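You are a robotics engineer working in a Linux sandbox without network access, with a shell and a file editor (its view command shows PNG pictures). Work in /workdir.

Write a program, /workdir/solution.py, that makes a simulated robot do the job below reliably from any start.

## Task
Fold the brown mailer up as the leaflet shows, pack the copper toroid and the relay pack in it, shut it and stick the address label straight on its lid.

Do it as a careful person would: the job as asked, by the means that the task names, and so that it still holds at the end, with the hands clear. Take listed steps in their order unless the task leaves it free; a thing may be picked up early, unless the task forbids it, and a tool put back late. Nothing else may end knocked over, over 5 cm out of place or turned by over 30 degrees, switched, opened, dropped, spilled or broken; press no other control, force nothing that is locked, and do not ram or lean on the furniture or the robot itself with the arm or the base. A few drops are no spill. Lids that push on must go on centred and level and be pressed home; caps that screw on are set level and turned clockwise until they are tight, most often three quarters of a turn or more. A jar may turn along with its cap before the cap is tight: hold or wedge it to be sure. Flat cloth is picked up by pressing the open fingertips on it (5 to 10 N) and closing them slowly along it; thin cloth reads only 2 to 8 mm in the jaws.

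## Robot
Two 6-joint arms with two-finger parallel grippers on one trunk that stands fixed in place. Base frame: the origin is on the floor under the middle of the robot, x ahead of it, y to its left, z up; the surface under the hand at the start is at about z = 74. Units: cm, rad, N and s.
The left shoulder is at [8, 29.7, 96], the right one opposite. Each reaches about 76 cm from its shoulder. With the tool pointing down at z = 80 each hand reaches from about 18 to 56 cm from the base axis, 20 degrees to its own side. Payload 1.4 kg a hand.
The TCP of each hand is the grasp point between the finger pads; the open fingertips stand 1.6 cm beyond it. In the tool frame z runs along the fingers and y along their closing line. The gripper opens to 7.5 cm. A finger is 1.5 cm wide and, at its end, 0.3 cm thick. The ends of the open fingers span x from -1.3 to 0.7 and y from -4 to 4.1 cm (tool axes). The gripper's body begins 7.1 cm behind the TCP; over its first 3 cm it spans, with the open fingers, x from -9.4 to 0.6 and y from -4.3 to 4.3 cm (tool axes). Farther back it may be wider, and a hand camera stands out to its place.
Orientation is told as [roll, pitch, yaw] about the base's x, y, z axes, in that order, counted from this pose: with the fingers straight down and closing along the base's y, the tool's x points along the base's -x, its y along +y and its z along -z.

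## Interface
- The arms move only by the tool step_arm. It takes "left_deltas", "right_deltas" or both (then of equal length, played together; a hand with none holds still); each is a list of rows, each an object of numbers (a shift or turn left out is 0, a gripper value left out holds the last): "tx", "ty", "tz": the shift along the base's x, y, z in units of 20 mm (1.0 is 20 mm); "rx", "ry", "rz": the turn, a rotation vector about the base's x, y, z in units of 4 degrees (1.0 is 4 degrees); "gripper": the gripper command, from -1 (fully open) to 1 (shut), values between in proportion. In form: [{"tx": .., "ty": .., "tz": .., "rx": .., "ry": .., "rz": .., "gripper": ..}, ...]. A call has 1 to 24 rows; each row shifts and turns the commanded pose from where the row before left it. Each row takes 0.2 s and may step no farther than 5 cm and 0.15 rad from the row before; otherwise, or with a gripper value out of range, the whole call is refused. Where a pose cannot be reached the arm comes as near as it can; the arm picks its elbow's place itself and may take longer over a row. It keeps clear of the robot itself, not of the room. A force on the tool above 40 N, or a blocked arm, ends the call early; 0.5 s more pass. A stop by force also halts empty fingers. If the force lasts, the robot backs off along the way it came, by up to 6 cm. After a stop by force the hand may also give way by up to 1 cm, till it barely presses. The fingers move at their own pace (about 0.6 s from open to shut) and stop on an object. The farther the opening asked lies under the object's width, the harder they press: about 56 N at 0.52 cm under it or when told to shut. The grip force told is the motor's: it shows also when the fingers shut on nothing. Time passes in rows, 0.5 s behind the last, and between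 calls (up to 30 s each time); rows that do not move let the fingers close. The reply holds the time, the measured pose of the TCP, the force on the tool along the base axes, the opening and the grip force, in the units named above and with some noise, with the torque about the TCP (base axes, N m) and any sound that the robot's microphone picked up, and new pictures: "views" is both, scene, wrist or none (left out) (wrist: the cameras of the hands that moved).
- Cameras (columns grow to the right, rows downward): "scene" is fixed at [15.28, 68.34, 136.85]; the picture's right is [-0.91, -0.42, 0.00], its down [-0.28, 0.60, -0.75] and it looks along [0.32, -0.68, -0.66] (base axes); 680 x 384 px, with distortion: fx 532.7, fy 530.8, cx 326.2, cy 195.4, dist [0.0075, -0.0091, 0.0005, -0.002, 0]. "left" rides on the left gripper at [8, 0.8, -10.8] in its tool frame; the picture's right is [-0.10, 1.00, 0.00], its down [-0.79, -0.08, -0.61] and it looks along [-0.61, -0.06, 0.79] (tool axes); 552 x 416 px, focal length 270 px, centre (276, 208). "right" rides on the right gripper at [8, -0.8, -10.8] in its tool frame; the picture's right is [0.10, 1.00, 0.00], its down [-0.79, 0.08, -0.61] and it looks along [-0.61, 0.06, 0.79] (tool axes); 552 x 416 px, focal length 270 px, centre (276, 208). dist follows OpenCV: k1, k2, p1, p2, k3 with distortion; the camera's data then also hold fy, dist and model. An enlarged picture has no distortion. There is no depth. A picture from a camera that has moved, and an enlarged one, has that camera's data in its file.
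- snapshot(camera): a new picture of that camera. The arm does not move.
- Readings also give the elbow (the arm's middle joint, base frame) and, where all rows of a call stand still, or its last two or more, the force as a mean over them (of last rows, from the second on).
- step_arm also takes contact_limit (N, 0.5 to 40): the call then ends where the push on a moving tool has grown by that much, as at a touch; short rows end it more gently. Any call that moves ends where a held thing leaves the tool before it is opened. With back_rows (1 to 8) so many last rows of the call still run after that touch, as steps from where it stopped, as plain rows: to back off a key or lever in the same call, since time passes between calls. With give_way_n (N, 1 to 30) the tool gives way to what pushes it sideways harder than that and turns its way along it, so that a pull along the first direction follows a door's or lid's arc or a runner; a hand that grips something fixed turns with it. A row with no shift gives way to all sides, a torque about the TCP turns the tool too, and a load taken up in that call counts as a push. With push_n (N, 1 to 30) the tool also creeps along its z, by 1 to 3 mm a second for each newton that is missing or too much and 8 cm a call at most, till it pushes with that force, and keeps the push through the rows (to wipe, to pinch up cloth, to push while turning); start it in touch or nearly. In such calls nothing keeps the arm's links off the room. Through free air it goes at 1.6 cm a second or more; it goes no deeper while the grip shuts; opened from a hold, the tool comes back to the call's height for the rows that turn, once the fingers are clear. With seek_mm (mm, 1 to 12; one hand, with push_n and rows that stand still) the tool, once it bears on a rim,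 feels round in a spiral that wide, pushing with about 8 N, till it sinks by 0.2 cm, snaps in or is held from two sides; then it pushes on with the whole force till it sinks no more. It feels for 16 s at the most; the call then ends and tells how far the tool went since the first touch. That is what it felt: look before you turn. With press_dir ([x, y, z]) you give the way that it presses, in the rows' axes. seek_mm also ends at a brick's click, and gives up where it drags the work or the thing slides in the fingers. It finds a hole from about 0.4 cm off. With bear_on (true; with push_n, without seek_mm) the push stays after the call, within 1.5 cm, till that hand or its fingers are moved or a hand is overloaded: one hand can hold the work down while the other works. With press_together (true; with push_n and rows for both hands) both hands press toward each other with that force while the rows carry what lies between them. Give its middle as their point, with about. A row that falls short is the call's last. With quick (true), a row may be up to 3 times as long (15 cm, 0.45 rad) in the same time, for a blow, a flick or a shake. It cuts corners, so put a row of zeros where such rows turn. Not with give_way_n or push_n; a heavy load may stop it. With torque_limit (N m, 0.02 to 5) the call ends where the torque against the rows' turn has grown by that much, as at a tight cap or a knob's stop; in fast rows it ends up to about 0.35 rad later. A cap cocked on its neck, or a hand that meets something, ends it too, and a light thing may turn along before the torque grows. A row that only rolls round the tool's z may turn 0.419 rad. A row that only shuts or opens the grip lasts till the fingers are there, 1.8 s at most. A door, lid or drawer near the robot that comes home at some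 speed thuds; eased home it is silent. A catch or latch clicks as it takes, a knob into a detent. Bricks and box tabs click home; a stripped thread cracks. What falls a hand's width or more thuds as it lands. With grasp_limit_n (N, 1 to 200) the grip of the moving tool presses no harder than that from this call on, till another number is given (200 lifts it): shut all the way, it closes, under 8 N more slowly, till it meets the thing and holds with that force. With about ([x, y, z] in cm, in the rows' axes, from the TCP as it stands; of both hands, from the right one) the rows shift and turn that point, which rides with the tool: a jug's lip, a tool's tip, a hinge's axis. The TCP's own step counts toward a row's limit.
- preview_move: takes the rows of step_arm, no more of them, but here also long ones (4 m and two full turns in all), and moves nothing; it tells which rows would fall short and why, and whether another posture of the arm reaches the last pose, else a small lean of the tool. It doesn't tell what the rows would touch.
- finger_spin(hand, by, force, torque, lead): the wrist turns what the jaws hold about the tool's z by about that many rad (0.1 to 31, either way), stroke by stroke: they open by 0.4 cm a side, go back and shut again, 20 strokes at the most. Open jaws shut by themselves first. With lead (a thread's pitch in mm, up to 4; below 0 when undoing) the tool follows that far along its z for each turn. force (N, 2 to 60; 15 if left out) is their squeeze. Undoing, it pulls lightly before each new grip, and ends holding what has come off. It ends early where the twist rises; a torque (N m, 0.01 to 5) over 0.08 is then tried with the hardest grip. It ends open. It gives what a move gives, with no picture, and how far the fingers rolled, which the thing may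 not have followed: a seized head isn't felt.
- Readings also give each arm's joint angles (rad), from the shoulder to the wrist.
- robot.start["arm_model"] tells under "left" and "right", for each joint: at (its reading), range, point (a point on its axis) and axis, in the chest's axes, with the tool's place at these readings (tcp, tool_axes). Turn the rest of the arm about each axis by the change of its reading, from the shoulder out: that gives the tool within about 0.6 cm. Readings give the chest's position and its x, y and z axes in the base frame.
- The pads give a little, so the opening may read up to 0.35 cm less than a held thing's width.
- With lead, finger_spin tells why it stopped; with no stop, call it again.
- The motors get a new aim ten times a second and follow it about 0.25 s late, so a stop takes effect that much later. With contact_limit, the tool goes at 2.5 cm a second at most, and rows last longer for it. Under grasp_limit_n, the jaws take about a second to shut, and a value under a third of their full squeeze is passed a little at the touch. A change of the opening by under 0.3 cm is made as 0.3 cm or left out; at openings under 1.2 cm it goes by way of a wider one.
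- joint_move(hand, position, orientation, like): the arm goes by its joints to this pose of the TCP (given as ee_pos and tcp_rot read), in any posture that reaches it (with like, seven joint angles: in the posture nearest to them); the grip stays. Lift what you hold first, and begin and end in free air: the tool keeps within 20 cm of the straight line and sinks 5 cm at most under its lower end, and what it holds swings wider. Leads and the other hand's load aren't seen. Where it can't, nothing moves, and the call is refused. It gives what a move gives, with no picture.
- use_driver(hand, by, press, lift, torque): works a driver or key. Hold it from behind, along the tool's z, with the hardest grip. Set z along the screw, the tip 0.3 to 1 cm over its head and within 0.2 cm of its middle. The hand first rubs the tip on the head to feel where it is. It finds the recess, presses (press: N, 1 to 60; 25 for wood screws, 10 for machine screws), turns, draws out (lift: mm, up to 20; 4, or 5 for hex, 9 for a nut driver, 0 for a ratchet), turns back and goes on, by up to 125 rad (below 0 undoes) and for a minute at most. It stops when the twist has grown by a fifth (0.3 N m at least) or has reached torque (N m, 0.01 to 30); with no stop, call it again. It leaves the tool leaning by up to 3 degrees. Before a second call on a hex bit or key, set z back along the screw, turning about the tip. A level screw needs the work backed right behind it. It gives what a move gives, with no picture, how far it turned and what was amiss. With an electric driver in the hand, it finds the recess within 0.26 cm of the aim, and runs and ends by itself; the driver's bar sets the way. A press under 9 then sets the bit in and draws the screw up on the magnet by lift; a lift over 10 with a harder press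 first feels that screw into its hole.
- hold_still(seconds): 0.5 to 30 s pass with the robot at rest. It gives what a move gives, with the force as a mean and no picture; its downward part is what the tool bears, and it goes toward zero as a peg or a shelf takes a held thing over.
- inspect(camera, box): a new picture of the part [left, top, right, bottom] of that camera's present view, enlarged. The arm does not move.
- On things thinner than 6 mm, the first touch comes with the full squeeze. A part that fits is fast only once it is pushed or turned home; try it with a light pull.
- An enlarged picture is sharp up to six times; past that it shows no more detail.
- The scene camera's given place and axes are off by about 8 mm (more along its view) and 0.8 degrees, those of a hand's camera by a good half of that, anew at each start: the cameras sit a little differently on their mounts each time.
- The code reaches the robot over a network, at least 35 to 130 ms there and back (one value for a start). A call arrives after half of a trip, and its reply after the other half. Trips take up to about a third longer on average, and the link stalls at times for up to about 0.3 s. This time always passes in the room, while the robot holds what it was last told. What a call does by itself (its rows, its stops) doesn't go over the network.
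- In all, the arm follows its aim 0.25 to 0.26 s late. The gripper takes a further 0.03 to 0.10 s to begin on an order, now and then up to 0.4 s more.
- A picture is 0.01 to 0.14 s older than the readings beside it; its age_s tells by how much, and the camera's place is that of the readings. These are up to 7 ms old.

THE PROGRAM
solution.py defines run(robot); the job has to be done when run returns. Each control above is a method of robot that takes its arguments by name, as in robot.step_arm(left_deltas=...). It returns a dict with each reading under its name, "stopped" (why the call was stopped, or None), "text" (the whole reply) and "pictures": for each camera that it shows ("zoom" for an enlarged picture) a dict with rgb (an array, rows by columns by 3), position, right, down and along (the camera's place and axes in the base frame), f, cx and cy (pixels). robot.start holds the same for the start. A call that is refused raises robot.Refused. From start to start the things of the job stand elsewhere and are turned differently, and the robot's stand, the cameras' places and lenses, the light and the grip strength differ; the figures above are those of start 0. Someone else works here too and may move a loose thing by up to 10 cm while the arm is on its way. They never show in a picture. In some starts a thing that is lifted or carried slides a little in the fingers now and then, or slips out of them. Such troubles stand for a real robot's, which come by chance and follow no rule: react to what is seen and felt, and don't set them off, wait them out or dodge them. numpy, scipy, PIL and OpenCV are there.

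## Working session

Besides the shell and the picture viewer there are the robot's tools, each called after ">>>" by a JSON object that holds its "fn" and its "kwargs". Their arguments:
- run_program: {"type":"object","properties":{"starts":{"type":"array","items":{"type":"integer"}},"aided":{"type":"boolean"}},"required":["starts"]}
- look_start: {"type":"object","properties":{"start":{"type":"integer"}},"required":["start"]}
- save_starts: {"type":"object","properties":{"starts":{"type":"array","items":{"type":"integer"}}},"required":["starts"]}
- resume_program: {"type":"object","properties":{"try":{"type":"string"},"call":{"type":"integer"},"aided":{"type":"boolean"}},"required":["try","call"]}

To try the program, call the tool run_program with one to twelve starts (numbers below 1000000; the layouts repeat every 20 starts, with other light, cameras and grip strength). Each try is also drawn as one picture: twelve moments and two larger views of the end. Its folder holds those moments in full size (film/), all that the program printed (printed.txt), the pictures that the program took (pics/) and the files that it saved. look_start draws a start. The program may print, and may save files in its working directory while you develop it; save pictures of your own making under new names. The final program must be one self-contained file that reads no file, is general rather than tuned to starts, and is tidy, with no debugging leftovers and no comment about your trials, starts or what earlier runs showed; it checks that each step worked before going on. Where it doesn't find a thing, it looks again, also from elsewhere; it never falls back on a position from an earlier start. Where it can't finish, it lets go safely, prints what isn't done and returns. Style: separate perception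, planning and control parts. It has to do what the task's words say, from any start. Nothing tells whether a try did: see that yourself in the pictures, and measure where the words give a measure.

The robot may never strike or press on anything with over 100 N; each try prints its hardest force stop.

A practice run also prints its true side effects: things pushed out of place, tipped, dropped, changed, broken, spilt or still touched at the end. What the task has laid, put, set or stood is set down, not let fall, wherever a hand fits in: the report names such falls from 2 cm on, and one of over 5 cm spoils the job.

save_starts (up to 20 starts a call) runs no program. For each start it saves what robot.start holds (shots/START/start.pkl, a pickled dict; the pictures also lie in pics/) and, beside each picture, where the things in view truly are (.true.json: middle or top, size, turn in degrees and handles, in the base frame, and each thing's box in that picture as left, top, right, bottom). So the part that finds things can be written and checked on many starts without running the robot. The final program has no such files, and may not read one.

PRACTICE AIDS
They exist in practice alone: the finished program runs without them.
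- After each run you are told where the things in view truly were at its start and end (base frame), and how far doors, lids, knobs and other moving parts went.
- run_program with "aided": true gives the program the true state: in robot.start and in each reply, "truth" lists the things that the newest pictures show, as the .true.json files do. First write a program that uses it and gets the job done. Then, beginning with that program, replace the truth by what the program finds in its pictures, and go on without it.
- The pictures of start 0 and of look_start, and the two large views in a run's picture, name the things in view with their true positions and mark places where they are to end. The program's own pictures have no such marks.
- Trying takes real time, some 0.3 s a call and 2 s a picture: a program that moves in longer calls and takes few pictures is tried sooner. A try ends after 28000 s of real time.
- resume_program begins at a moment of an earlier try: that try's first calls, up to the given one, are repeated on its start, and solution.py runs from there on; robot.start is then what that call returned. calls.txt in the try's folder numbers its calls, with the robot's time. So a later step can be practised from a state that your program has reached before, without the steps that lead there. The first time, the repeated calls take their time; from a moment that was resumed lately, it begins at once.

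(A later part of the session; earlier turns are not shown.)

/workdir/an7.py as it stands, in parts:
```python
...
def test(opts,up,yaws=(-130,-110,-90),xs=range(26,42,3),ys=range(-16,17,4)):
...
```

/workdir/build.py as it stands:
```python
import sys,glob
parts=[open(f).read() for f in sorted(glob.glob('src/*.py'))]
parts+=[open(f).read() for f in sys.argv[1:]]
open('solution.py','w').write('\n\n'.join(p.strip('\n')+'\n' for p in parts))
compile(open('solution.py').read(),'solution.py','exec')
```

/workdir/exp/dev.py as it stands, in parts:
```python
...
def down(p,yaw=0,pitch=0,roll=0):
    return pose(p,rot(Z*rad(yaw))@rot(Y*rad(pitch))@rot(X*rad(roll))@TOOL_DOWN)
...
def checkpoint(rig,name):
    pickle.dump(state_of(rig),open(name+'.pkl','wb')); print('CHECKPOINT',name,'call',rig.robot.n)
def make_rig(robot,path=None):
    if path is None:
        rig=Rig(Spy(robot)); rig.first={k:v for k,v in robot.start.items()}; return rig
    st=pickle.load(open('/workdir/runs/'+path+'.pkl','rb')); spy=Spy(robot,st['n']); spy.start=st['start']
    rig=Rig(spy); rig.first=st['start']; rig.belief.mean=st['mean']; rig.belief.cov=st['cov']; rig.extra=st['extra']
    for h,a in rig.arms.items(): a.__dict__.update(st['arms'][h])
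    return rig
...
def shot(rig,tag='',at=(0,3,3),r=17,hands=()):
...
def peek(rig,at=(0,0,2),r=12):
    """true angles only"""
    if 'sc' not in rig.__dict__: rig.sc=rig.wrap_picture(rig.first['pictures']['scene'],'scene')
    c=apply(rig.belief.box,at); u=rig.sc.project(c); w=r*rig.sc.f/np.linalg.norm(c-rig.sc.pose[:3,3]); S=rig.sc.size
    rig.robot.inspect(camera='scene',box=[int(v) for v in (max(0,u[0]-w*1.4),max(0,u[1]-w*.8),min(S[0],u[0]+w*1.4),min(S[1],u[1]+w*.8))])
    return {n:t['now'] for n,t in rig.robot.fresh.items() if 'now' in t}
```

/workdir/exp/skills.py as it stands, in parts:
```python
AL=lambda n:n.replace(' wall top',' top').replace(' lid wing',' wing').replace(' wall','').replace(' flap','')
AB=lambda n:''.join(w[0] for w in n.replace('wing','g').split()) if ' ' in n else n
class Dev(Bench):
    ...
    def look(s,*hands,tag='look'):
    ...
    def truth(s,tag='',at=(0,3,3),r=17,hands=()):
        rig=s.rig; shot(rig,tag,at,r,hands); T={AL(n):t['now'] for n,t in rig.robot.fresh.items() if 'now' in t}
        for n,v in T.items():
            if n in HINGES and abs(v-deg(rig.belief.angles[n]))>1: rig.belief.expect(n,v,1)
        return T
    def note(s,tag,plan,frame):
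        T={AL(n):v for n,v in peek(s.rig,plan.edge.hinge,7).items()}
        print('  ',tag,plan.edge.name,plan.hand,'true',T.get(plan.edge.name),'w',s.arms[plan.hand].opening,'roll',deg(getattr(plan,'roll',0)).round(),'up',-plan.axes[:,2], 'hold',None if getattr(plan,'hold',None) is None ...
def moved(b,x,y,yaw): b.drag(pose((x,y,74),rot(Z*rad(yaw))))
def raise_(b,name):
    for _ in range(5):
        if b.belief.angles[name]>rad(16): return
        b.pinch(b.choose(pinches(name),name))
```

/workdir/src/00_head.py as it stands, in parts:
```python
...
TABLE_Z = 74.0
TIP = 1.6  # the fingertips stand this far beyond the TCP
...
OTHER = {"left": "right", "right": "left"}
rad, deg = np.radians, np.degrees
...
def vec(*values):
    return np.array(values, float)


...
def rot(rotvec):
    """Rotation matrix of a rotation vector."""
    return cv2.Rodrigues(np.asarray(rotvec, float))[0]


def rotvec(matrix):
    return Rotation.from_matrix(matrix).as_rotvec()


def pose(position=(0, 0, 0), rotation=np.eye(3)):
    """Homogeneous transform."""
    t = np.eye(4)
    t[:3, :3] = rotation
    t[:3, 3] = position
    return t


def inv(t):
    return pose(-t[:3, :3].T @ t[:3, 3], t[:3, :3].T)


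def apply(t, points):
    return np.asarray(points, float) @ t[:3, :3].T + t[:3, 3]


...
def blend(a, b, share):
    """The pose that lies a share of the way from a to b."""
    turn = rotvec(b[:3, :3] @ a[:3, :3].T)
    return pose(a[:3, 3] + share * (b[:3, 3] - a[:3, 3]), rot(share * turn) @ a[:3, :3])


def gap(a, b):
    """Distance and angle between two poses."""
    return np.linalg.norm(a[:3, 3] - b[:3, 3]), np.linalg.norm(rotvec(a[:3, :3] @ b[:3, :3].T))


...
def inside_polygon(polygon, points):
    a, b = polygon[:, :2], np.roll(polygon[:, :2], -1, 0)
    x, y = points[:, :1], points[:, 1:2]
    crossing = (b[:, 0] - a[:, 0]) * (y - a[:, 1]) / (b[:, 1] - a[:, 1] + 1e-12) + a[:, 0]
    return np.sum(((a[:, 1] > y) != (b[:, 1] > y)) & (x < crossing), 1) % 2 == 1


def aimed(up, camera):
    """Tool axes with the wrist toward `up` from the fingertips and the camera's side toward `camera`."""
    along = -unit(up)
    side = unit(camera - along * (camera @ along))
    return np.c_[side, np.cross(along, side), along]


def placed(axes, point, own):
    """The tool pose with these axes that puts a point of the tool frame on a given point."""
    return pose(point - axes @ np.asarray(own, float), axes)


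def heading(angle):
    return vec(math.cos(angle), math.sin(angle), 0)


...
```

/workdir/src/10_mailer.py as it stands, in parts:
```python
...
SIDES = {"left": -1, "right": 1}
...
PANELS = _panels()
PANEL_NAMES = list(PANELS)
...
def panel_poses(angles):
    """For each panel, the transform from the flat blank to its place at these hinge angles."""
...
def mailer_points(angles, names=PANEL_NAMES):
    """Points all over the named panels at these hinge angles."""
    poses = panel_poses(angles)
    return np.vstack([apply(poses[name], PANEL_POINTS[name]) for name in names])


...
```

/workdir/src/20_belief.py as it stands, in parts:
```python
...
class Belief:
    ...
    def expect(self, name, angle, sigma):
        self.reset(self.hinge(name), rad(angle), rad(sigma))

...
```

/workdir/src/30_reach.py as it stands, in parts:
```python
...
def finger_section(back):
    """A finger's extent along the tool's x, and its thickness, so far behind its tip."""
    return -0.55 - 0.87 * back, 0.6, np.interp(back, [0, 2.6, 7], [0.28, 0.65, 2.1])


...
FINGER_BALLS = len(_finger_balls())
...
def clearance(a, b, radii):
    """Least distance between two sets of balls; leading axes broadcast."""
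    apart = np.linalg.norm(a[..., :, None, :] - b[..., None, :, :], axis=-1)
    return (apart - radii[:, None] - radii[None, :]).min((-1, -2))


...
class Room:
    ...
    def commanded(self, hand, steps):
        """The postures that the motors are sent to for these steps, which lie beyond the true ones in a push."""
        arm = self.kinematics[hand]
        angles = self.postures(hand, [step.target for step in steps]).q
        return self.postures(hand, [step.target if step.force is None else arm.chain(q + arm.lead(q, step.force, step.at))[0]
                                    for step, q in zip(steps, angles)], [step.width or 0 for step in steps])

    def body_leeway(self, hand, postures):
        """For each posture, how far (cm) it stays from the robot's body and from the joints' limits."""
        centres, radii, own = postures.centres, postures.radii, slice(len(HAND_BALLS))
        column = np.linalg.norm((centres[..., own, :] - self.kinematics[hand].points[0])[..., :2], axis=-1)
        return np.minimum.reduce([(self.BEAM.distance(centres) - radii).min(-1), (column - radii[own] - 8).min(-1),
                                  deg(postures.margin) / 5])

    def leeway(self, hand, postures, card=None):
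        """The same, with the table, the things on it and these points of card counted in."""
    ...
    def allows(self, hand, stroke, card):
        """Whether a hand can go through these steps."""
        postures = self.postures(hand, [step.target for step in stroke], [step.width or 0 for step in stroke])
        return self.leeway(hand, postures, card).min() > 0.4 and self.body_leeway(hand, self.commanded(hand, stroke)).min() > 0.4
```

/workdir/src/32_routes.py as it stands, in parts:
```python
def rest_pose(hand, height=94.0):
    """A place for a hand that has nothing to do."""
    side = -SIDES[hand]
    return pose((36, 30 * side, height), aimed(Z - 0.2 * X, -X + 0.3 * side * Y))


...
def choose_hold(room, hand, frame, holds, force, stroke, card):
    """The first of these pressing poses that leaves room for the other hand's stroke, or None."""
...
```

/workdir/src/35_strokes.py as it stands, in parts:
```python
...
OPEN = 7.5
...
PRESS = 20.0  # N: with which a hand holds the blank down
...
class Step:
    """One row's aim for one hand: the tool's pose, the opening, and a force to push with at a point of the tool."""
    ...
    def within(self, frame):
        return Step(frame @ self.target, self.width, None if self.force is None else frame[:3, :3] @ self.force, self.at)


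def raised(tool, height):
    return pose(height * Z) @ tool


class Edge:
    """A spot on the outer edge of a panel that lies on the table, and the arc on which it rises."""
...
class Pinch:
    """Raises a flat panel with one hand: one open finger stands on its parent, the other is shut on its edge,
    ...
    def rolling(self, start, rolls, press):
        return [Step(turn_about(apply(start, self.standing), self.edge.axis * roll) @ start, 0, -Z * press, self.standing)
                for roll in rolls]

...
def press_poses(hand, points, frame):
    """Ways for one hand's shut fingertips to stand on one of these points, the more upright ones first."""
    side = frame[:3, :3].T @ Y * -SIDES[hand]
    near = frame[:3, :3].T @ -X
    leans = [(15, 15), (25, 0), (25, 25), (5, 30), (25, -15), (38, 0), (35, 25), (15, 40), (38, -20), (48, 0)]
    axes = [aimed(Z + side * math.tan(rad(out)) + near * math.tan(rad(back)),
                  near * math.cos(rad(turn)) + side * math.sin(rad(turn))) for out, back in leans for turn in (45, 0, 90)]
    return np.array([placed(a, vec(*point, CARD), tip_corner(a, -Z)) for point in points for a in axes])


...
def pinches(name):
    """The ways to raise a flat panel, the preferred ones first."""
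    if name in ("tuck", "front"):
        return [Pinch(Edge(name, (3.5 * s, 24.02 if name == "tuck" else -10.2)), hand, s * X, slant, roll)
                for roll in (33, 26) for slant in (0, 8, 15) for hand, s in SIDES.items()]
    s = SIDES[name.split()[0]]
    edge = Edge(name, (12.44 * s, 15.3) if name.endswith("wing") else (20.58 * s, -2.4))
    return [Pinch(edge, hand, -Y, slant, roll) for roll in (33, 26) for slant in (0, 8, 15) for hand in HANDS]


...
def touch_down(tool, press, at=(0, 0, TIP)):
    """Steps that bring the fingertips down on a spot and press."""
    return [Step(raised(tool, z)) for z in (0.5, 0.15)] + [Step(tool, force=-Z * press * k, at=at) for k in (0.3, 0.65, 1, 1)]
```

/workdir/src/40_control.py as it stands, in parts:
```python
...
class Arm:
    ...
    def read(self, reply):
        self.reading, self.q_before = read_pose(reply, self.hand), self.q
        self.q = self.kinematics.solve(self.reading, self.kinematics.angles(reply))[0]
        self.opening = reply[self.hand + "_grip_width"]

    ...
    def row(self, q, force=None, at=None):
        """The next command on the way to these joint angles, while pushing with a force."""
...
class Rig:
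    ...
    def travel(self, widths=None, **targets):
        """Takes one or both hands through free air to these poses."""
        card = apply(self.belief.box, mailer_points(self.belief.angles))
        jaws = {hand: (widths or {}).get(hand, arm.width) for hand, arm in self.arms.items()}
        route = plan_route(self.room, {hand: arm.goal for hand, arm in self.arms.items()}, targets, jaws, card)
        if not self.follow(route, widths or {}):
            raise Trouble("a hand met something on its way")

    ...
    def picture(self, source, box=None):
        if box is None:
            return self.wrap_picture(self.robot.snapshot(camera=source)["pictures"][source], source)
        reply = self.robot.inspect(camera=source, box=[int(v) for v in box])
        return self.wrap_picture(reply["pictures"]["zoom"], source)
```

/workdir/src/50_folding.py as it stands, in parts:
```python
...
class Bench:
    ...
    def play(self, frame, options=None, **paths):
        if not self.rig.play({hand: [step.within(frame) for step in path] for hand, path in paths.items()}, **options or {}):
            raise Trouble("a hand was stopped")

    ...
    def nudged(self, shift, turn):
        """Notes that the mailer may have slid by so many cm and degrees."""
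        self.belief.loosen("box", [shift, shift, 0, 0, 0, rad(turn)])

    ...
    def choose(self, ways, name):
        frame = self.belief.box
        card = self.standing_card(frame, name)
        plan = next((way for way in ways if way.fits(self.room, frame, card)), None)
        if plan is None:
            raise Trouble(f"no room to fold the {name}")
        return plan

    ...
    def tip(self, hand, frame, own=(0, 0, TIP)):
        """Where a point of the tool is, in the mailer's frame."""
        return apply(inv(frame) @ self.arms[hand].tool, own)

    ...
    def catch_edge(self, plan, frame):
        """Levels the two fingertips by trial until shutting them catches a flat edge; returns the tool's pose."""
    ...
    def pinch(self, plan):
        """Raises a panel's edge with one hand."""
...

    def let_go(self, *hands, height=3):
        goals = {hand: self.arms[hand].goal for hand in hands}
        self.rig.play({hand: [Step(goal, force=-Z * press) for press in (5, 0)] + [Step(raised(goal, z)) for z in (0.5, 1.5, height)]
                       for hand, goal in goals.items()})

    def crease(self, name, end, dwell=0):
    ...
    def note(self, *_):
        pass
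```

View /workdir/start0/pics/000_scene.png

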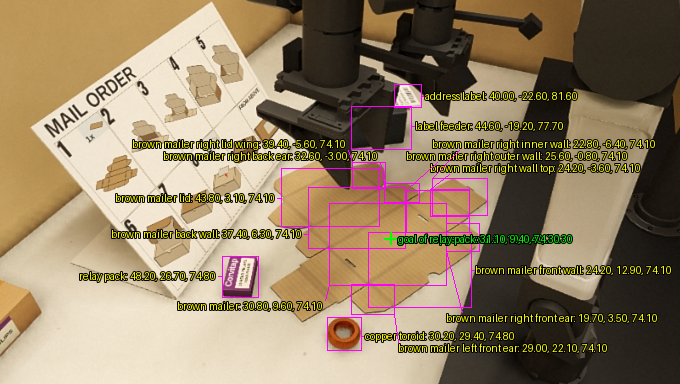

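```bash
cd /workdir && python3 - <<'EOF'
import re
p='src/35_strokes.py'; s=open(p).read()
s=s.replace("leans = [(15, 15), (25, 0), (25, 25), (5, 30), (25, -15), (38, 0), (35, 25), (15, 40), (38, -20), (48, 0)]",
"leans = [(15, 15), (25, 0), (25, 25), (5, 30), (25, -15), (38, 0), (35, 25), (15, 40), (38, -20), (48, 0), (45, 30),\n             (54, 0), (54, 25)]")
s=s.replace('''    s = SIDES[name.split()[0]]
    edge = Edge(name, (12.44''','''    if name == "back":
        return [Pinch(Edge(name, (9.9 * s, 9.87)), hand, s * X, slant, roll)
                for roll in (33, 26) for slant in (0, 8, 15) for hand, s in SIDES.items()]
    s = SIDES[name.split()[0]]
    edge = Edge(name, (12.44''')
open(p,'w').write(s)
open('src/36_pushes.py','w').write('''def _finger_surface():
    """Points over the finger on the tool's +y side, with the jaws shut."""
    points = []
    for back in np.r_[np.arange(0, 3, 0.25), np.arange(3, 7.3, 0.5)]:
        low, high, thickness = finger_section(back)
        points += [(x, y, TIP - back) for x in np.linspace(low, high, 3 + int(2 * (high - low))) for y in (0, thickness)]
    return np.array(points)


FINGER_SURFACE = _finger_surface()


def leaning(side, back, camera):
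    """Tool axes with the wrist so many degrees toward the mailer's right and toward its front."""
    return aimed(Z + X * math.tan(rad(side)) - Y * math.tan(rad(back)), camera)


class Stage:
    """A moment of a push: hinge angles (degrees), the fingertip's spot on the panel, the tool's axes, the force,
    and how far the finger stays off the panel."""

    def __init__(self, angles, spot, axes, force=0.0, off=0.0):
        self.angles, self.spot, self.axes, self.force, self.off = angles, vec(*spot), axes, force, off

    def toward(self, other, share):
        mix = lambda a, b: a + (b - a) * share
        return Stage({name: mix(angle, other.angles[name]) for name, angle in self.angles.items()},
                     mix(self.spot, other.spot), blend(pose(rotation=self.axes), pose(rotation=other.axes), share)[:3, :3],
                     mix(self.force, other.force), mix(self.off, other.off))


class Push:
    """Turns panels by pushing on the outside of one of them with a finger, while the other hand holds the mailer."""

    def __init__(self, hand, panel, angles, stages, returns, anchors, width=0.0, finger=0, reach_in=4.5):
        """`returns` are the stages on the way back; `finger` picks one of the open fingers by its side of the tool."""
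        self.hand, self.panel, self.rest, self.stages, self.returns = hand, panel, angles, stages, returns
        self.anchors, self.width, self.hold, self.reach_in = anchors, width, None, reach_in
        self.tip = vec(0, finger * width / 2, TIP)
        self.surface = np.vstack([(FINGER_SURFACE + Y * width / 2) * [1, side, 1] for side in ([finger] if finger else (-1, 1))])

    def angles(self, stage):
        return {**self.rest, **{name: rad(angle) for name, angle in stage.angles.items()}}

    def normal(self, stage):
        return panel_poses(self.angles(stage))[self.panel][:3, 2]

    def step(self, stage, more=0.0):
        """The step at which the finger lies against the panel, by its tip or by its face."""
        panel = panel_poses(self.angles(stage))[self.panel]
        tool = placed(stage.axes, apply(panel, vec(*stage.spot, 0)), self.tip)
        local = apply(inv(panel) @ tool, self.surface)
        through = np.where(inside_polygon(PANELS[self.panel][3], local), local[:, 2], -np.inf)
        first = np.argmax(through)
        return Step(pose(-panel[:3, 2] * (through[first] + stage.off)) @ tool, self.width,
                    panel[:3, 2] * (stage.force + more), self.surface[first])

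    def between(self, a, b, stride=0.9):
        """The stages after a up to b, one for each row."""
        tips = [apply(self.step(a.toward(b, share)).target, self.tip) for share in (0, 0.5, 1)]
        count = math.ceil(max(np.linalg.norm(np.diff(tips, axis=0), axis=1).sum() / stride,
                              np.linalg.norm(rotvec(a.axes @ b.axes.T)) / 0.09, 1))
        return [a.toward(b, (i + 1) / count) for i in range(count)]

    def drawn_back(self, stage, share=1.0):
        return self.step(stage).target @ pose(-Z * self.reach_in * share)

    def fits(self, room, frame, _):
        """Whether both hands have room with the mailer in this frame; chooses the holding hand's pose."""
        stages = self.stages[:1] + [a.toward(b, share) for a, b in zip(self.stages, self.stages[1:]) for share in (0.5, 1)]
        stroke = [self.step(stage) for stage in stages]
        ends = [Step(self.drawn_back(stage), self.width) for stage in (self.stages[0], self.returns[-1])]
        if not room.allows(self.hand, [step.within(frame) for step in stroke + ends], None):
            return False
        swept = []
        for stage, step in zip(stages, stroke):
            points = {name: apply(frame, mailer_points(self.angles(stage), names)) for name, names in
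                      (("own", [self.panel]), ("rest", [name for name in PANEL_NAMES if name != self.panel]))}
            swept += [cloud[cloud[:, 2] > TABLE_Z + 0.6] for cloud in points.values()]
            postures = room.postures(self.hand, frame @ step.target, self.width)
            if (card_gap(postures, swept[-1], slice(None)) < 0.2 or card_gap(postures, swept[-2], slice(FINGER_BALLS, None)) < 0.4):
                return False
        holder = OTHER[self.hand]
        self.hold = choose_hold(room, holder, frame, press_poses(holder, self.anchors, frame), -Z * PRESS, stroke + ends,
                                np.vstack(swept))
        return self.hold is not None


def card_gap(postures, card, balls):
    """Least distance from some of a hand's balls to these points of card."""
    return (cKDTree(card).query(postures.centres[balls])[0] - postures.radii[balls]).min() if len(card) else np.inf


def back_wall_pushes(angles, end):
    """The ways to lift the back wall over by the side edge of the tuck."""
    for lean, back, turn in ((48, 20, 0), (48, 35, 0), (48, 5, 0), (40, 35, 20), (48, 45, 0)):
        for hand, s in SIDES.items():
            axes = lambda wall: leaning(s * lean, np.interp(wall, [20, 80], [back, 0]), heading(rad(-90 + s * turn)))
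            stage = lambda wall, force, bent=1: Stage({"back": wall, "lid": 8 * bent, "tuck": 2 * bent}, (5.8 * s, 21), axes(wall), force)
            stages = [stage(7, 0, 0)] + [stage(wall, 0.9) for wall in (20, 55, 90, (90 + end) / 2, end)]
            yield Push(hand, "tuck", angles, stages, [stage(0.62 * end, 0, 0)], [(-7 * s, -2), (-7.8 * s, -3)])
''')
p='src/50_folding.py'; s=open(p).read()
s=s.replace('''    def let_go(self''','''    def push(self, plan, dwell=0):
        """Carries out a push; the holding hand stays down."""
        hand, holder, frame, first = plan.hand, OTHER[plan.hand], self.belief.box, plan.stages[0]
        goals = {hand: frame @ plan.drawn_back(first)}
        holding = gap(self.arms[holder].goal, frame @ plan.hold)[0] < 0.5
        if not holding:
            goals[holder] = frame @ raised(plan.hold, 2)
        self.rig.travel({hand: plan.width, **({} if holding else {holder: 0})}, **goals)
        if not holding:
            self.play(frame, **{holder: [Step(raised(plan.hold, 1))] + touch_down(plan.hold, PRESS)})
        self.play(frame, **{hand: [Step(plan.drawn_back(first, share)) for share in (0.75, 0.5, 0.3, 0.15, 0, 0)]})
        more = 0.0
        for a, b in zip(plan.stages, plan.stages[1:] + plan.stages[-1:]):
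            path = [plan.step(stage, more) for stage in plan.between(a, b)]
            self.play(frame, **{hand: path})
            lag = apply(path[-1].target, plan.tip) - self.tip(hand, frame, plan.tip)
            more = np.clip(more + 1.5 * lag @ plan.normal(b), -1, 6)
            print('   at', b.angles, 'lag', lag, 'more %.1f' % more, {AB(AL(n)): v for n, v in peek(self.rig, (0, 3, 3), 16).items() if abs(v) > 1.5})
        if dwell:
            self.rig.robot.hold_still(seconds=dwell)
        self.note("pushed", plan, frame)
        stages = plan.stages[-1:] + plan.returns
        self.play(frame, **{hand: [plan.step(stage) for a, b in zip(stages, stages[1:]) for stage in plan.between(a, b, 2.0)]
                                  + [Step(plan.drawn_back(stages[-1], share)) for share in (0.2, 0.5, 1)]})
        self.nudged(0.2, 1)
        for name, angle in stages[-1].angles.items():
            if abs(rad(angle) - self.belief.angles[name]) > rad(3):
                self.belief.expect(name, angle, 8)

    def let_go(self''')
open(p,'w').write(s)
p='exp/skills.py'; s=open(p).read()
s=s.replace('''    def note(s,tag,plan,frame):
''','''    def note(s,tag,plan,frame):
        if not hasattr(plan,'edge'): return s.truth(tag)
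''')
open(p,'w').write(s)
EOF
cat an8.py | head -40
```

```text
exec(open('an7.py').read().split("if __name__")[0])
k=dict(xs=range(26,39,3),yaws=(-120,-105,-90))
test(folds('tuck'),[],**k); test(folds('front'),['tuck','left wing','right wing'],xs=range(32,42,3),yaws=(-120,-105,-90))
```

```bash
cd /workdir && cat an7.py; cat > exp/e33.py <<'EOF'
def run(robot):
    rig=make_rig(robot,'030_start14/dragged'); b=Dev(rig)
    raise_(b,'back'); checkpoint(rig,'backup')
    b.crease('front',143,8); checkpoint(rig,'front')
EOF
python3 build.py exp/dev.py exp/skills.py exp/e33.py
```

```text
import pickle,glob,time,sys
for f in sorted(glob.glob('src/*.py')): exec(open(f).read())
np.set_printoptions(precision=1,suppress=True,linewidth=200)
st=pickle.load(open('shots/14/start.pkl','rb')); room=Room({h:Kinematics(st,h) for h in HANDS})
def test(opts,up,yaws=(-130,-110,-90),xs=range(26,42,3),ys=range(-16,17,4)):
    pts=mailer_points({n:rad(90) for n in up}); pts=pts[pts[:,2]>.5]
    for x in xs:
        row=''
        for yaw in yaws:
          for y in ys:
            F=pose((x,y,74),rot(Z*rad(yaw))); ch='.'
            for k,c in enumerate(opts):
                if c.fits(room,F,apply(F,pts)): ch=str(k); break
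            row+='%3s'%ch
          row+='  |'
        print(x,row)
if __name__=='__main__':
  up=[]
  for n in ('tuck','right wing','left wing','front'):
    print(n,'pinch'); test(pinches(n),up); print(n,'fold'); test(folds(n),up); up.append(n)
```

```bash
cd /workdir && cat > exp/e33.py <<'EOF'
def run(robot):
    rig=make_rig(robot,'030_start14/dragged'); b=Dev(rig)
    b.crease('front',143,8); checkpoint(rig,'front')
    b.pinch(b.choose(pinches('back'),'back')); b.truth('p1'); checkpoint(rig,'back1')
EOF
python3 build.py exp/dev.py exp/skills.py exp/e33.py
cat > an9.py <<'EOF'
exec(open('an7.py').read().split("if __name__")[0])
k=dict(xs=range(32,42,3),yaws=(-105,-90),ys=range(-12,13,6))
t=time.time()
test(pinches('back'),['front'],**k)
for end in (110,143):
    print(end); test(list(back_wall_pushes({'front':rad(80)},end)),['front'],**k); print(time.time()-t)
EOF
python3 an9.py
```

```text
32   1  0  0  0  0  |  0  0  0  0  0  |
35   1  0  0  0  0  |  1  0  0  0  0  |
38   1  1  0  0  0  |  1  0  0  0  0  |
41   1  1  0  0  0  |  1  1  0  0  0  |
110
32   .  .  .  .  .  |  .  .  .  .  .  |
35   .  .  .  .  .  |  .  .  .  .  .  |
38   .  .  .  .  .  |  .  .  .  .  .  |
41   .  .  .  .  .  |  .  .  .  .  .  |
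8.941701889038086
143
32   .  .  .  .  .  |  .  .  .  .  .  |
35   .  .  .  .  .  |  .  .  .  .  .  |
38   .  .  .  .  .  |  .  .  .  .  .  |
41   .  .  .  .  .  |  .  .  .  .  .  |
15.787714004516602
```

>>> {"fn": "resume_program", "kwargs": {"try": "030_start14", "call": 36, "aided": true}}

```text
start 14: the program ran to its end; ended at 150 s after 59 calls; force stops 0; side effects: none; picture: runs/058_start14/film.png
truly, at the start (base frame, cm): brown mailer middle [38.2, 2.4, 74.1], turned -85.0 degrees; copper toroid middle [48.5, 26.3, 74.8], turned 20.0 degrees; brown mailer inside top [38.6, 2.4, 74.3], turned -85.0 degrees; relay pack middle [32.5, 27.2, 74.8], turned -124.0 degrees; address label middle [57.9, -29.0, 81.6], turned -109.0 degrees; brown mailer left wall top middle [36.9, 17.1, 74.1], turned to -0.0 degrees (shut 90.0, open 0.0); brown mailer left inner wall middle [36.7, 20.1, 74.1], turned to -0.0 degrees (shut 90.0, open 0.0); brown mailer left outer wall middle [37.2, 14.0, 74.1], turned to -0.0 degrees (shut 90.0, open 0.0); brown mailer right front ear middle [32.0, -8.7, 74.1], turned to -0.0 degrees (shut 90.0, open 0.0); brown mailer left front ear middle [30.2, 12.1, 74.1], turned to -0.0 degrees (shut 90.0, open 0.0); brown mailer front wall middle [31.0, 1.7, 74.1], turned to 0.0 degrees (shut 90.0, open 0.0); brown mailer left back ear middle [44.5, 13.4, 74.1], turned to 0.0 degrees (shut 90.0, open 0.0); brown mailer right outer wall middle [39.3, -9.2, 74.1], turned to -0.0 degrees (shut 90.0, open 0.0); brown mailer right wall top middle [39.5, -12.4, 74.1], turned to -0.0 degrees (shut 90.0, open 0.0); brown mailer right inner wall middle [39.8, -15.4, 74.1], turned to -0.0 degrees (shut 90.0, open 0.0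); brown mailer left lid wing middle [51.8, 13.3, 74.1], turned to 0.0 degrees (shut 90.0, open 0.0)
truly, at the end (base frame, cm): brown mailer middle [35.7, -1.4, 74.2], turned -95.0 degrees; copper toroid middle [48.5, 26.3, 74.8], turned 20.0 degrees; brown mailer inside top [36.1, -1.5, 74.3], turned -95.0 degrees; relay pack middle [32.5, 27.2, 74.8], turned -124.0 degrees; address label middle [57.9, -29.0, 81.6], turned -109.0 degrees; brown mailer left back ear middle [43.9, 8.3, 74.2], turned to 0.4 degrees (shut 90.0, open 0.0); brown mailer left outer wall middle [36.9, 10.2, 74.2], turned to -0.0 degrees (shut 90.0, open 0.0); brown mailer left wall top middle [37.2, 13.3, 74.2], turned to 0.2 degrees (shut 90.0, open 0.0); brown mailer left front ear middle [31.7, 9.5, 76.8], turned to -1.1 degrees (shut 90.0, open 0.0); brown mailer left inner wall middle [37.4, 16.3, 74.2], turned to 0.1 degrees (shut 90.0, open 0.0); brown mailer left lid wing middle [51.1, 6.9, 74.2], turned to 1.1 degrees (shut 90.0, open 0.0); brown mailer back wall middle [43.1, -2.1, 74.1], turned to 0.0 degrees (shut 90.0, open 0.0); brown mailer front wall middle [30.8, -0.9, 76.9], turned to 80.3 degrees (shut 90.0, open 0.0); brown mailer lid middle [50.2, -2.8, 74.2], turned to 0.1 degrees (shut 90.0, open 0.0); brown mailer tuck flap middle [57.0, -3.4, 74.2], turned to -0.0 degrees (shut 90.0, open 0.0); brown mailer right back ear middle [41.9, -12.5, 74.2], turned to 0.1 degrees (shut 90.0, open 0.0)
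truly, parts that move: brown mailer left wall top turns from 90 (shut) to 0 (open) degrees: -0 at the start, -0 to 0.2 on the way, 0.2 at the end; brown mailer left inner wall turns from 90 (shut) to 0 (open) degrees: -0 at the start, -0.1 to 0.1 on the way, 0.1 at the end; brown mailer left outer wall turns from 90 (shut) to 0 (open) degrees: -0 at the start, -0 to 1.1 on the way, -0 at the end; brown mailer right front ear turns from 90 (shut) to 0 (open) degrees: -0 at the start, -3.6 to 0.1 on the way, -1.1 at the end; brown mailer left front ear turns from 90 (shut) to 0 (open) degrees: -0 at the start, -3.6 to 0.1 on the way, -1.1 at the end; brown mailer front wall turns from 90 (shut) to 0 (open) degrees: 0 at the start, 0 to 136.4 on the way, 80.3 at the end; brown mailer left back ear turns from 90 (shut) to 0 (open) degrees: 0 at the start, 0 to 0.5 on the way, 0.4 at the end; brown mailer right outer wall turns from 90 (shut) to 0 (open) degrees: -0 at the start, -0 to 0.8 on the way, -0 at the end
1 look n 39 box 34.18 -1.25 -95.9 true [34.3, -1.1, 74.2] -96.0 0  t 67.6
   tilt -0.7 w 7.13 f 12.7 drift 0.00 [0.6, -3.2, 23.0] -0.2 0.12
   rolled front left true 11.4 w 2.41 roll 33.0 up [-0.   -0.02  1.  ] hold None
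2 look n 19 box 34.28 -1.29 -96.3 true [34.0, -1.1, 74.2] -95.0 0 front=11/14 t 83.9
3 look n 28 box 33.92 -1.32 -95.1 true [34.0, -1.1, 74.2] -95.0 0 front=11/11 t 85.8
   rolled front left true 42.3 w 5.22 roll 33.0 up [-0.   -0.02  1.  ] hold None
4 look n 13 box 34.33 -1.47 -94.1 true [34.6, -1.2, 74.2] -95.0 0 front=15/15 lo=0/0 t 95.6
5 look n 36 box 34.44 -1.45 -94.8 true [34.6, -1.2, 74.2] -95.0 0 front=15/15 lo=0/0 t 97.9
   rolled front left true 45.5 w 5.25 roll 33.0 up [-0.   -0.02  1.  ] hold None
6 look n 22 box 35.24 -1.46 -94.9 true [35.3, -1.5, 74.2] -95.0 0 front=19/18 t 107.8
   at 60.0 lag 0.15064013245024466 -0.07931200558726426 {'front': 54.9}
   at 96.0 lag -0.18139267729063135 0.20929532498518721 {'front': 95.7}
   at 123.0 lag 1.0524380657128902 -0.022221135608305964 {'front': 106.2}
   at 143.0 lag 0.5532678981941752 0.07841787432933023 {'front': 135.2}
   folded front left true 136.4 w 0.0 roll 0.0 up [-0.21  0.    0.98] hold [1.47 2.87 0.43]
7 look n 145 box 35.17 -1.53 -94.8 true [35.3, -1.4, 74.2] -95.0 0 front=80/80 lfe=-1/0 rfe=-1/-1 t 131.3
CHECKPOINT front call 81
8 look n 102 box 35.22 -1.42 -95.0 true [35.3, -1.4, 74.2] -95.0 0 front=80/80 lfe=-1/0 t 134.8
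   tilt -0.7 w 7.13 f 8.5 drift 0.05 [-1.0, 1.4, 22.2] -0.27 -0.0
   rolled back left true 0.0 w 3.57 roll 33.0 up [-0.    0.02  1.  ] hold None
9 look n 132 box 35.55 -1.37 -95.6 true [35.7, -1.4, 74.2] -95.0 0 front=80/80 lfe=-1/0 lg=1/0 t 149.4
10 p1 [35.7, -1.4, 74.2] -95.0 0 fw=80 lfe=-1 llw=1
CHECKPOINT back1 call 95
```

```bash
cd /workdir && ls runs/058_start14/film | head -20; cat > an10.py <<'EOF'
exec(open('an7.py').read().split("if __name__")[0])
def why(plan,F):
    s=plan; frame=F
    stages = s.stages[:1] + [a.toward(b, share) for a, b in zip(s.stages, s.stages[1:]) for share in (0.5, 1)]
    stroke=[s.step(x) for x in stages]+[Step(s.drawn_back(x),s.width) for x in (s.stages[0],s.returns[-1])]
    P=room.postures(s.hand,[frame@x.target for x in stroke],s.width)
    print(s.hand,'margin',deg(P.margin).round(),'\n   lee',room.leeway(s.hand,P),'\n   cmd',room.body_leeway(s.hand,room.commanded(s.hand,[x.within(F) for x in stroke])))
    g=[]
    for st_,x in zip(stages,stroke):
        own,rest=[apply(F,mailer_points(s.angles(st_),n)) for n in ([s.panel],[n for n in PANEL_NAMES if n!=s.panel])]
        own,rest=own[own[:,2]>74.6],rest[rest[:,2]>74.6]; p=room.postures(s.hand,F@x.target,s.width)
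        g.append((card_gap(p,rest,slice(None)),card_gap(p,own,slice(FINGER_BALLS,None))))
    print('   rest',np.array(g)[:,0],'\n   own',np.array(g)[:,1]); k=np.argmin(P.margin); print('   q',deg(P.q[k]).round(),'fits',plan.fits(room,F,None))
if __name__=='__main__':
    F=pose((35.5,-1.4,74),rot(Z*rad(-95)))
    for p in list(back_wall_pushes({'front':rad(80)},110))[:4]: why(p,F)
EOF
python3 an10.py
```

```text
00_57s.png
01_65s.png
02_76s.png
03_81s.png
04_87s.png
05_99s.png
06_105s.png
07_119s.png
08_128s.png
09_135s.png
10_149s.png
11_150s.png
left margin [ 6.  7. 10. 11. 18. 32. 42. 42. 42. 42. 42. 14. 16.] 
   lee [1.3 1.4 2.  2.1 3.6 6.4 8.3 8.4 8.4 8.4 8.4 2.8 3.2] 
   cmd [1.3 1.4 2.  2.1 3.6 6.4 8.3 8.3 8.4 8.4 8.4 2.8 3.2]
   rest [1.  1.5 1.8 2.3 2.  1.9 1.9 1.9 2.  1.9 1.9] 
   own [6.  6.  5.9 6.  6.3 6.6 6.8 7.  7.1 7.2 7.4]
   q [15. 75. 53. 24. 48. 27.] fits False
right margin [32. 32. 34. 34. 39. 44. 43. 43. 44. 44. 44. 38. 38.] 
   lee [2.5 5.1 6.8 6.9 7.9 8.7 8.6 8.7 8.7 8.8 8.9 5.4 7.7] 
   cmd [6.3 6.4 6.8 6.9 7.9 8.6 8.6 8.6 8.7 8.8 8.9 7.5 7.7]
   rest [1.  1.5 1.8 2.3 2.  1.9 1.9 1.9 1.9 1.9 1.9] 
   own [6.  6.  5.9 6.  6.3 6.6 6.8 7.  7.1 7.2 7.4]
   q [ 8. 63. 78.  7. 50. 31.] fits False
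left margin [31. 32. 34. 28. 27. 36. 42. 42. 42. 42. 42. 40. 21.] 
   lee [2.  4.5 6.7 5.5 5.4 7.2 8.3 8.4 8.4 8.4 8.4 4.7 4.3] 
   cmd [6.2 6.3 6.7 5.5 5.4 7.2 8.3 8.3 8.4 8.4 8.4 8.1 4.3]
   rest [0.3 0.8 1.3 2.3 2.2 1.9 1.9 1.9 2.  1.9 1.9] 
   own [5.6 5.7 5.7 5.6 6.2 6.5 6.8 7.  7.1 7.2 7.4]
   q [12. 44. 68. 53. 44. 15.] fits False
right margin [49. 49. 51. 46. 46. 45. 43. 43. 44. 44. 44. 53. 42.] 
   lee [2.  4.5 7.1 9.3 9.2 8.9 8.6 8.7 8.7 8.8 8.9 4.7 8.4] 
   cmd [ 9.7  9.9 10.2  9.3  9.2  8.8  8.6  8.6  8.7  8.8  8.9 10.6  8.4]
   rest [0.3 0.8 1.3 2.3 2.2 1.9 1.9 1.9 1.9 1.9 1.9] 
   own [5.6 5.7 5.7 5.6 6.2 6.5 6.8 7.  7.1 7.2 7.4]
   q [ 6. 32. 89. 41. 45. 21.] fits False
```

View /workdir/runs/058_start14/s09_look_left.png

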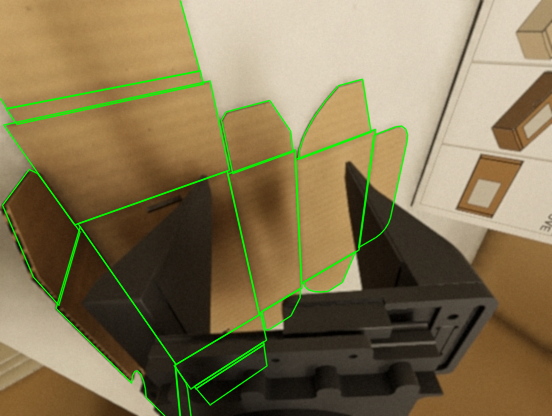

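```bash
cd /workdir && cat > exp/e34.py <<'EOF'
def run(robot):
    rig=make_rig(robot,'058_start14/front'); b=Dev(rig)
    for hand,u in (('right',9.9),('left',-9.6)):
        s=np.sign(u); plan=Pinch(Edge('back',(u,9.87)),hand,s*X,0,33); other=OTHER[hand]
        rig.travel({hand: OPEN}, **{hand: rig.belief.box @ raised(plan.start(0), 3.5), other: rest_pose(other)}); b.look(hand); F=rig.belief.box
        start,press=b.catch_edge(plan,F); shot(rig,'caught',(u,8,0),5); p=rig.picture(hand,[166,135,386,235]); cv2.imwrite('z_%s.png'%hand,p.rgb[...,::-1])
        for rolls in ([0,0],[2.5,5],[7.5,10],[12.5,15],[17.5,20,22.5],[25,27.5,30,33]):
            path=plan.rolling(start,rad(rolls),press+2); b.play(F,dict(grasp_limit_n=13),**{hand:path})
            print(rolls[-1],'w',rig.arms[hand].opening,rig.reply[hand+'_finger_force'],'A',b.tip(hand,F,plan.middle+(plan.catching-plan.middle)*rig.arms[hand].opening/7.5),'B',b.tip(hand,F,plan.middle-(plan.catching-plan.middle)*rig.arms[hand].opening/7.5),{AB(AL(n)): v for n, v in peek(rig,(u,8,0),8).items() if abs(v) > .5})
        end=path[-1]; shot(rig,'rolled',(u,8,0),8)
        b.play(F, dict(grasp_limit_n=200), **{hand: [Step(end.target, OPEN, end.force * k, end.at) for k in (1, 1, 0.5, 0)] + [Step(raised(end.target, z)) for z in (0.5, 1.5, 3)]})
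        b.nudged(.4,2); T=b.truth('free'); checkpoint(rig,'back_'+hand)
        if T.get('back',0)>5: break
EOF
python3 build.py exp/dev.py exp/skills.py exp/e34.py
cat > an11.py <<'EOF'
exec(open('an7.py').read().split("if __name__")[0])
def whyhold(plan,F):
    s=plan; frame=F
    stages = s.stages[:1] + [a.toward(b, share) for a, b in zip(s.stages, s.stages[1:]) for share in (0.5, 1)]
    stroke=[s.step(x) for x in stages]
    card=np.vstack([apply(F,mailer_points(s.angles(x))) for x in stages]); card=card[card[:,2]>74.6]
    h=OTHER[s.hand]; holds=press_poses(h,s.anchors,F); tools=F@holds
    P=room.postures(h,tools); worker=room.commanded(s.hand,[x.within(F) for x in stroke])
    l0=room.leeway(h,P); l1=room.leeway(h,P,card); c=clearance(P.centres[:,None],worker.centres,worker.radii).min(1)
    for k in np.argsort(-np.minimum(l1,c))[:6]:
        d=cKDTree(card).query(P.centres[k]); j=np.argmin(d[0]-P.radii)
        print(k,apply(holds[k],(0,0,TIP)),'up',-holds[k][:3,2],'cam',holds[k][:3,0],'free %.1f card %.1f arms %.1f'%(l0[k],l1[k],c[k]),'ball',j,apply(inv(F),card[d[1][j]]))
if __name__=='__main__':
    F=pose((35.5,-1.4,74),rot(Z*rad(-95)))
    for end in (110,143):
      for p in list(back_wall_pushes({'front':rad(80)},end))[1:2]: whyhold(p,F)
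EOF
python3 an11.py
```

```text
37 [-7.  -1.4  0.5] up [-0.8 -0.3  0.6] cam [ 0.3 -0.9 -0.2] free 2.3 card 0.7 arms 18.3 ball 50 [-12.4   1.2  10. ]
73 [-7.7 -2.4  0.4] up [-0.8 -0.1  0.6] cam [ 0.1 -1.  -0. ] free 2.3 card 0.4 arms 19.3 ball 14 [-12.3   3.2   3.9]
76 [-7.8 -2.4  0.5] up [-0.8 -0.3  0.6] cam [ 0.3 -0.9 -0.2] free 2.3 card 0.1 arms 19.2 ball 40 [-12.7  -5.1   3.2]
71 [-7.4 -2.9  0.6] up [-0.6 -0.4  0.7] cam [-0.8  0.3 -0.6] free 2.7 card -0.2 arms 12.3 ball 40 [-10.6  -5.4   5.1]
67 [-7.6 -3.5  0.4] up [-0.7 -0.1  0.7] cam [ 0.1 -1.   0. ] free 3.3 card -0.3 arms 18.1 ball 50 [-12.4   2.3   9.7]
50 [-7.2 -2.7  0.3] up [-0.  -0.5  0.9] cam [-1.  -0.  -0.1] free 4.6 card -0.3 arms 4.0 ball 11 [-4.6 -5.3  4.1]
76 [-7.8 -2.4  0.5] up [-0.8 -0.3  0.6] cam [ 0.3 -0.9 -0.2] free 2.3 card -0.3 arms 16.9 ball 16 [-12.   -2.9   5.1]
73 [-7.7 -2.4  0.4] up [-0.8 -0.1  0.6] cam [ 0.1 -1.  -0. ] free 2.3 card -0.5 arms 16.9 ball 33 [-12.3   1.3   2.5]
67 [-7.6 -3.5  0.4] up [-0.7 -0.1  0.7] cam [ 0.1 -1.   0. ] free 3.3 card -0.6 arms 16.4 ball 54 [-12.4  -0.8   9.3]
70 [-7.8 -2.4  0.5] up [-0.6 -0.4  0.7] cam [ 0.3 -0.9 -0.3] free 2.4 card -0.6 arms 16.5 ball 22 [-11.6  -5.1   6.3]
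77 [-7.4 -2.9  0.7] up [-0.8 -0.3  0.6] cam [-0.7  0.3 -0.7] free 0.4 card -0.6 arms 13.9 ball 39 [-10.8  -4.4   5.9]
69 [-7.4 -2.8  0.6] up [-0.6 -0.4  0.7] cam [-0.3 -0.7 -0.7] free 1.6 card -0.6 arms 13.3 ball 16 [-10.   -5.1   6.3]
```

>>> {"fn": "resume_program", "kwargs": {"try": "058_start14", "call": 81, "aided": true}}

```text
start 14: the program ran to its end; ended at 177 s after 52 calls; force stops 0; side effects: none; picture: runs/059_start14/film.png
truly, at the start (base frame, cm): brown mailer middle [38.2, 2.4, 74.1], turned -85.0 degrees; copper toroid middle [48.5, 26.3, 74.8], turned 20.0 degrees; brown mailer inside top [38.6, 2.4, 74.3], turned -85.0 degrees; relay pack middle [32.5, 27.2, 74.8], turned -124.0 degrees; address label middle [57.9, -29.0, 81.6], turned -109.0 degrees; brown mailer left wall top middle [36.9, 17.1, 74.1], turned to -0.0 degrees (shut 90.0, open 0.0); brown mailer left inner wall middle [36.7, 20.1, 74.1], turned to -0.0 degrees (shut 90.0, open 0.0); brown mailer left outer wall middle [37.2, 14.0, 74.1], turned to -0.0 degrees (shut 90.0, open 0.0); brown mailer right front ear middle [32.0, -8.7, 74.1], turned to -0.0 degrees (shut 90.0, open 0.0); brown mailer left front ear middle [30.2, 12.1, 74.1], turned to -0.0 degrees (shut 90.0, open 0.0); brown mailer front wall middle [31.0, 1.7, 74.1], turned to 0.0 degrees (shut 90.0, open 0.0); brown mailer left back ear middle [44.5, 13.4, 74.1], turned to 0.0 degrees (shut 90.0, open 0.0); brown mailer right outer wall middle [39.3, -9.2, 74.1], turned to -0.0 degrees (shut 90.0, open 0.0); brown mailer right wall top middle [39.5, -12.4, 74.1], turned to -0.0 degrees (shut 90.0, open 0.0); brown mailer right inner wall middle [39.8, -15.4, 74.1], turned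 to -0.0 degrees (shut 90.0, open 0.0); brown mailer left lid wing middle [51.8, 13.3, 74.1], turned to 0.0 degrees (shut 90.0, open 0.0)
truly, at the end (base frame, cm): brown mailer middle [36.9, -1.7, 74.2], turned -94.0 degrees; copper toroid middle [48.5, 26.3, 74.8], turned 20.0 degrees; brown mailer inside top [37.3, -1.8, 74.3], turned -94.0 degrees; relay pack middle [32.5, 27.2, 74.8], turned -124.0 degrees; address label middle [57.9, -29.0, 81.6], turned -109.0 degrees; brown mailer left back ear middle [44.7, 8.2, 74.2], turned to 0.4 degrees (shut 90.0, open 0.0); brown mailer left outer wall middle [37.6, 9.9, 74.2], turned to 0.0 degrees (shut 90.0, open 0.0); brown mailer left wall top middle [37.8, 13.0, 74.2], turned to 0.1 degrees (shut 90.0, open 0.0); brown mailer left lid wing middle [52.0, 7.0, 74.2], turned to 0.4 degrees (shut 90.0, open 0.0); brown mailer left front ear middle [32.5, 9.0, 76.8], turned to -1.1 degrees (shut 90.0, open 0.0); brown mailer back wall middle [44.2, -2.2, 74.2], turned to 0.3 degrees (shut 90.0, open 0.0); brown mailer left inner wall middle [38.0, 16.0, 74.2], turned to -0.0 degrees (shut 90.0, open 0.0); brown mailer front wall middle [31.8, -1.4, 76.9], turned to 79.7 degrees (shut 90.0, open 0.0); brown mailer lid middle [51.4, -2.7, 74.2], turned to -0.0 degrees (shut 90.0, open 0.0); brown mailer tuck flap middle [58.2, -3.1, 74.2], turned to -0.1 degrees (shut 90.0, open 0.0); brown mailer right back ear middle [43.4, -12.6, 74.2], turned to 0.5 degrees (shut 90.0, open 0.0)
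truly, parts that move: brown mailer left wall top turns from 90 (shut) to 0 (open) degrees: -0 at the start, -0 to 0.2 on the way, 0.1 at the end; brown mailer left inner wall turns from 90 (shut) to 0 (open) degrees: -0 at the start, -0.1 to -0 on the way, -0 at the end; brown mailer left outer wall turns from 90 (shut) to 0 (open) degrees: -0 at the start, -0.1 to 1.1 on the way, 0 at the end; brown mailer right front ear turns from 90 (shut) to 0 (open) degrees: -0 at the start, -3.6 to 0.1 on the way, -1.1 at the end; brown mailer left front ear turns from 90 (shut) to 0 (open) degrees: -0 at the start, -3.6 to 0.1 on the way, -1.1 at the end; brown mailer front wall turns from 90 (shut) to 0 (open) degrees: 0 at the start, 0 to 136.4 on the way, 79.7 at the end; brown mailer left back ear turns from 90 (shut) to 0 (open) degrees: 0 at the start, 0 to 5.1 on the way, 0.4 at the end; brown mailer right outer wall turns from 90 (shut) to 0 (open) degrees: -0 at the start, -0.2 to 0.8 on the way, -0.1 at the end
1 look n 85 box 35.21 -1.54 -95.0 true [35.3, -1.4, 74.2] -95.0 0 front=80/80 rfe=-1/-1 t 135.1
   tilt -0.7 w 7.31 f 7.9 drift 0.00 [1.9, 0.5, 23.8] -0.22 0.03
2 caught [35.5, -1.5, 74.2] -94.0 0 fw=80 rfe=-1
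0 w 7.28 16.4 A [ 9.95  9.99 -0.19] B [9.96 2.75 0.  ] {'rfe': -1.1, 'front': 80.3}
5 w 7.25 14.8 A [9.96 9.87 0.37] B [9.96 2.67 0.01] {'rbe': 1.5, 'back': 6.5, 'rfe': -1.1, 'front': 80.3}
10 w 7.22 11.8 A [9.99 9.69 0.92] B [9.97 2.57 0.02] {'rbe': 8.1, 'back': 11.4, 'rfe': -1.1, 'front': 80.3}
15 w 5.65 0.0 A [10.07  8.26  1.19] B [10.04  2.76  0.03] {'rfe': -1.1, 'front': 80.3}
22.5 w 2.99 0.0 A [10.23  6.07  0.95] B [10.22  3.23  0.05] {'rfe': -1.1, 'front': 80.1}
33 w 0.0 7.1 A [10.38  3.58  0.08] B [10.38  3.58  0.08] {'rfe': -1.1, 'front': 80.0, 'lfe': -1.1}
3 rolled [36.6, -1.7, 74.2] -93.0 0 fw=80 lfe=-1 rfe=-1
4 free [36.4, -1.6, 74.2] -94.0 0 fw=79 lfe=-1 rfe=-1
CHECKPOINT back_right call 107
5 look n 101 box 36.33 -1.57 -94.3 true [36.4, -1.6, 74.2] -94.0 0 front=79/80 lfe=-1/0 t 158.3
   tilt -0.7 w 6.81 f 10.1 drift 0.18 [-0.9, 0.5, 21.7] -0.3 0.02
6 caught [36.3, -1.7, 74.2] -93.0 0 fw=79 lfe=-1
0 w 6.79 9.1 A [-9.74  9.65 -0.29] B [-9.75  2.9  -0.03] {'lfe': -1.1, 'front': 79.8}
5 w 6.76 8.1 A [-9.63  9.47  0.23] B [-9.62  2.75  0.03] {'lbe': 2.5, 'back': 5.3, 'lfe': -1.1, 'front': 79.8}
10 w 6.7 15.1 A [-9.62  9.27  0.82] B [-9.61  2.65  0.06] {'lbe': 5.1, 'back': 11.4, 'lfe': -1.1, 'front': 79.8}
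15 w 6.41 0.2 A [-9.68  8.87  1.29] B [-9.6   2.61  0.07] {'lfe': -1.1, 'front': 79.8}
22.5 w 4.35 0.0 A [-9.77  6.94  1.38] B [-9.73  2.8   0.09] {'lfe': -1.1, 'front': 79.8}
33 w 1.57 0.0 A [-9.85  4.57  0.83] B [-9.85  3.17  0.14] {'lfe': -1.1, 'front': 79.7}
7 rolled [36.9, -1.7, 74.2] -94.0 0 fw=79 lfe=-1
8 free [36.9, -1.7, 74.2] -94.0 0 fw=79 lfe=-1
CHECKPOINT back_left call 133
```

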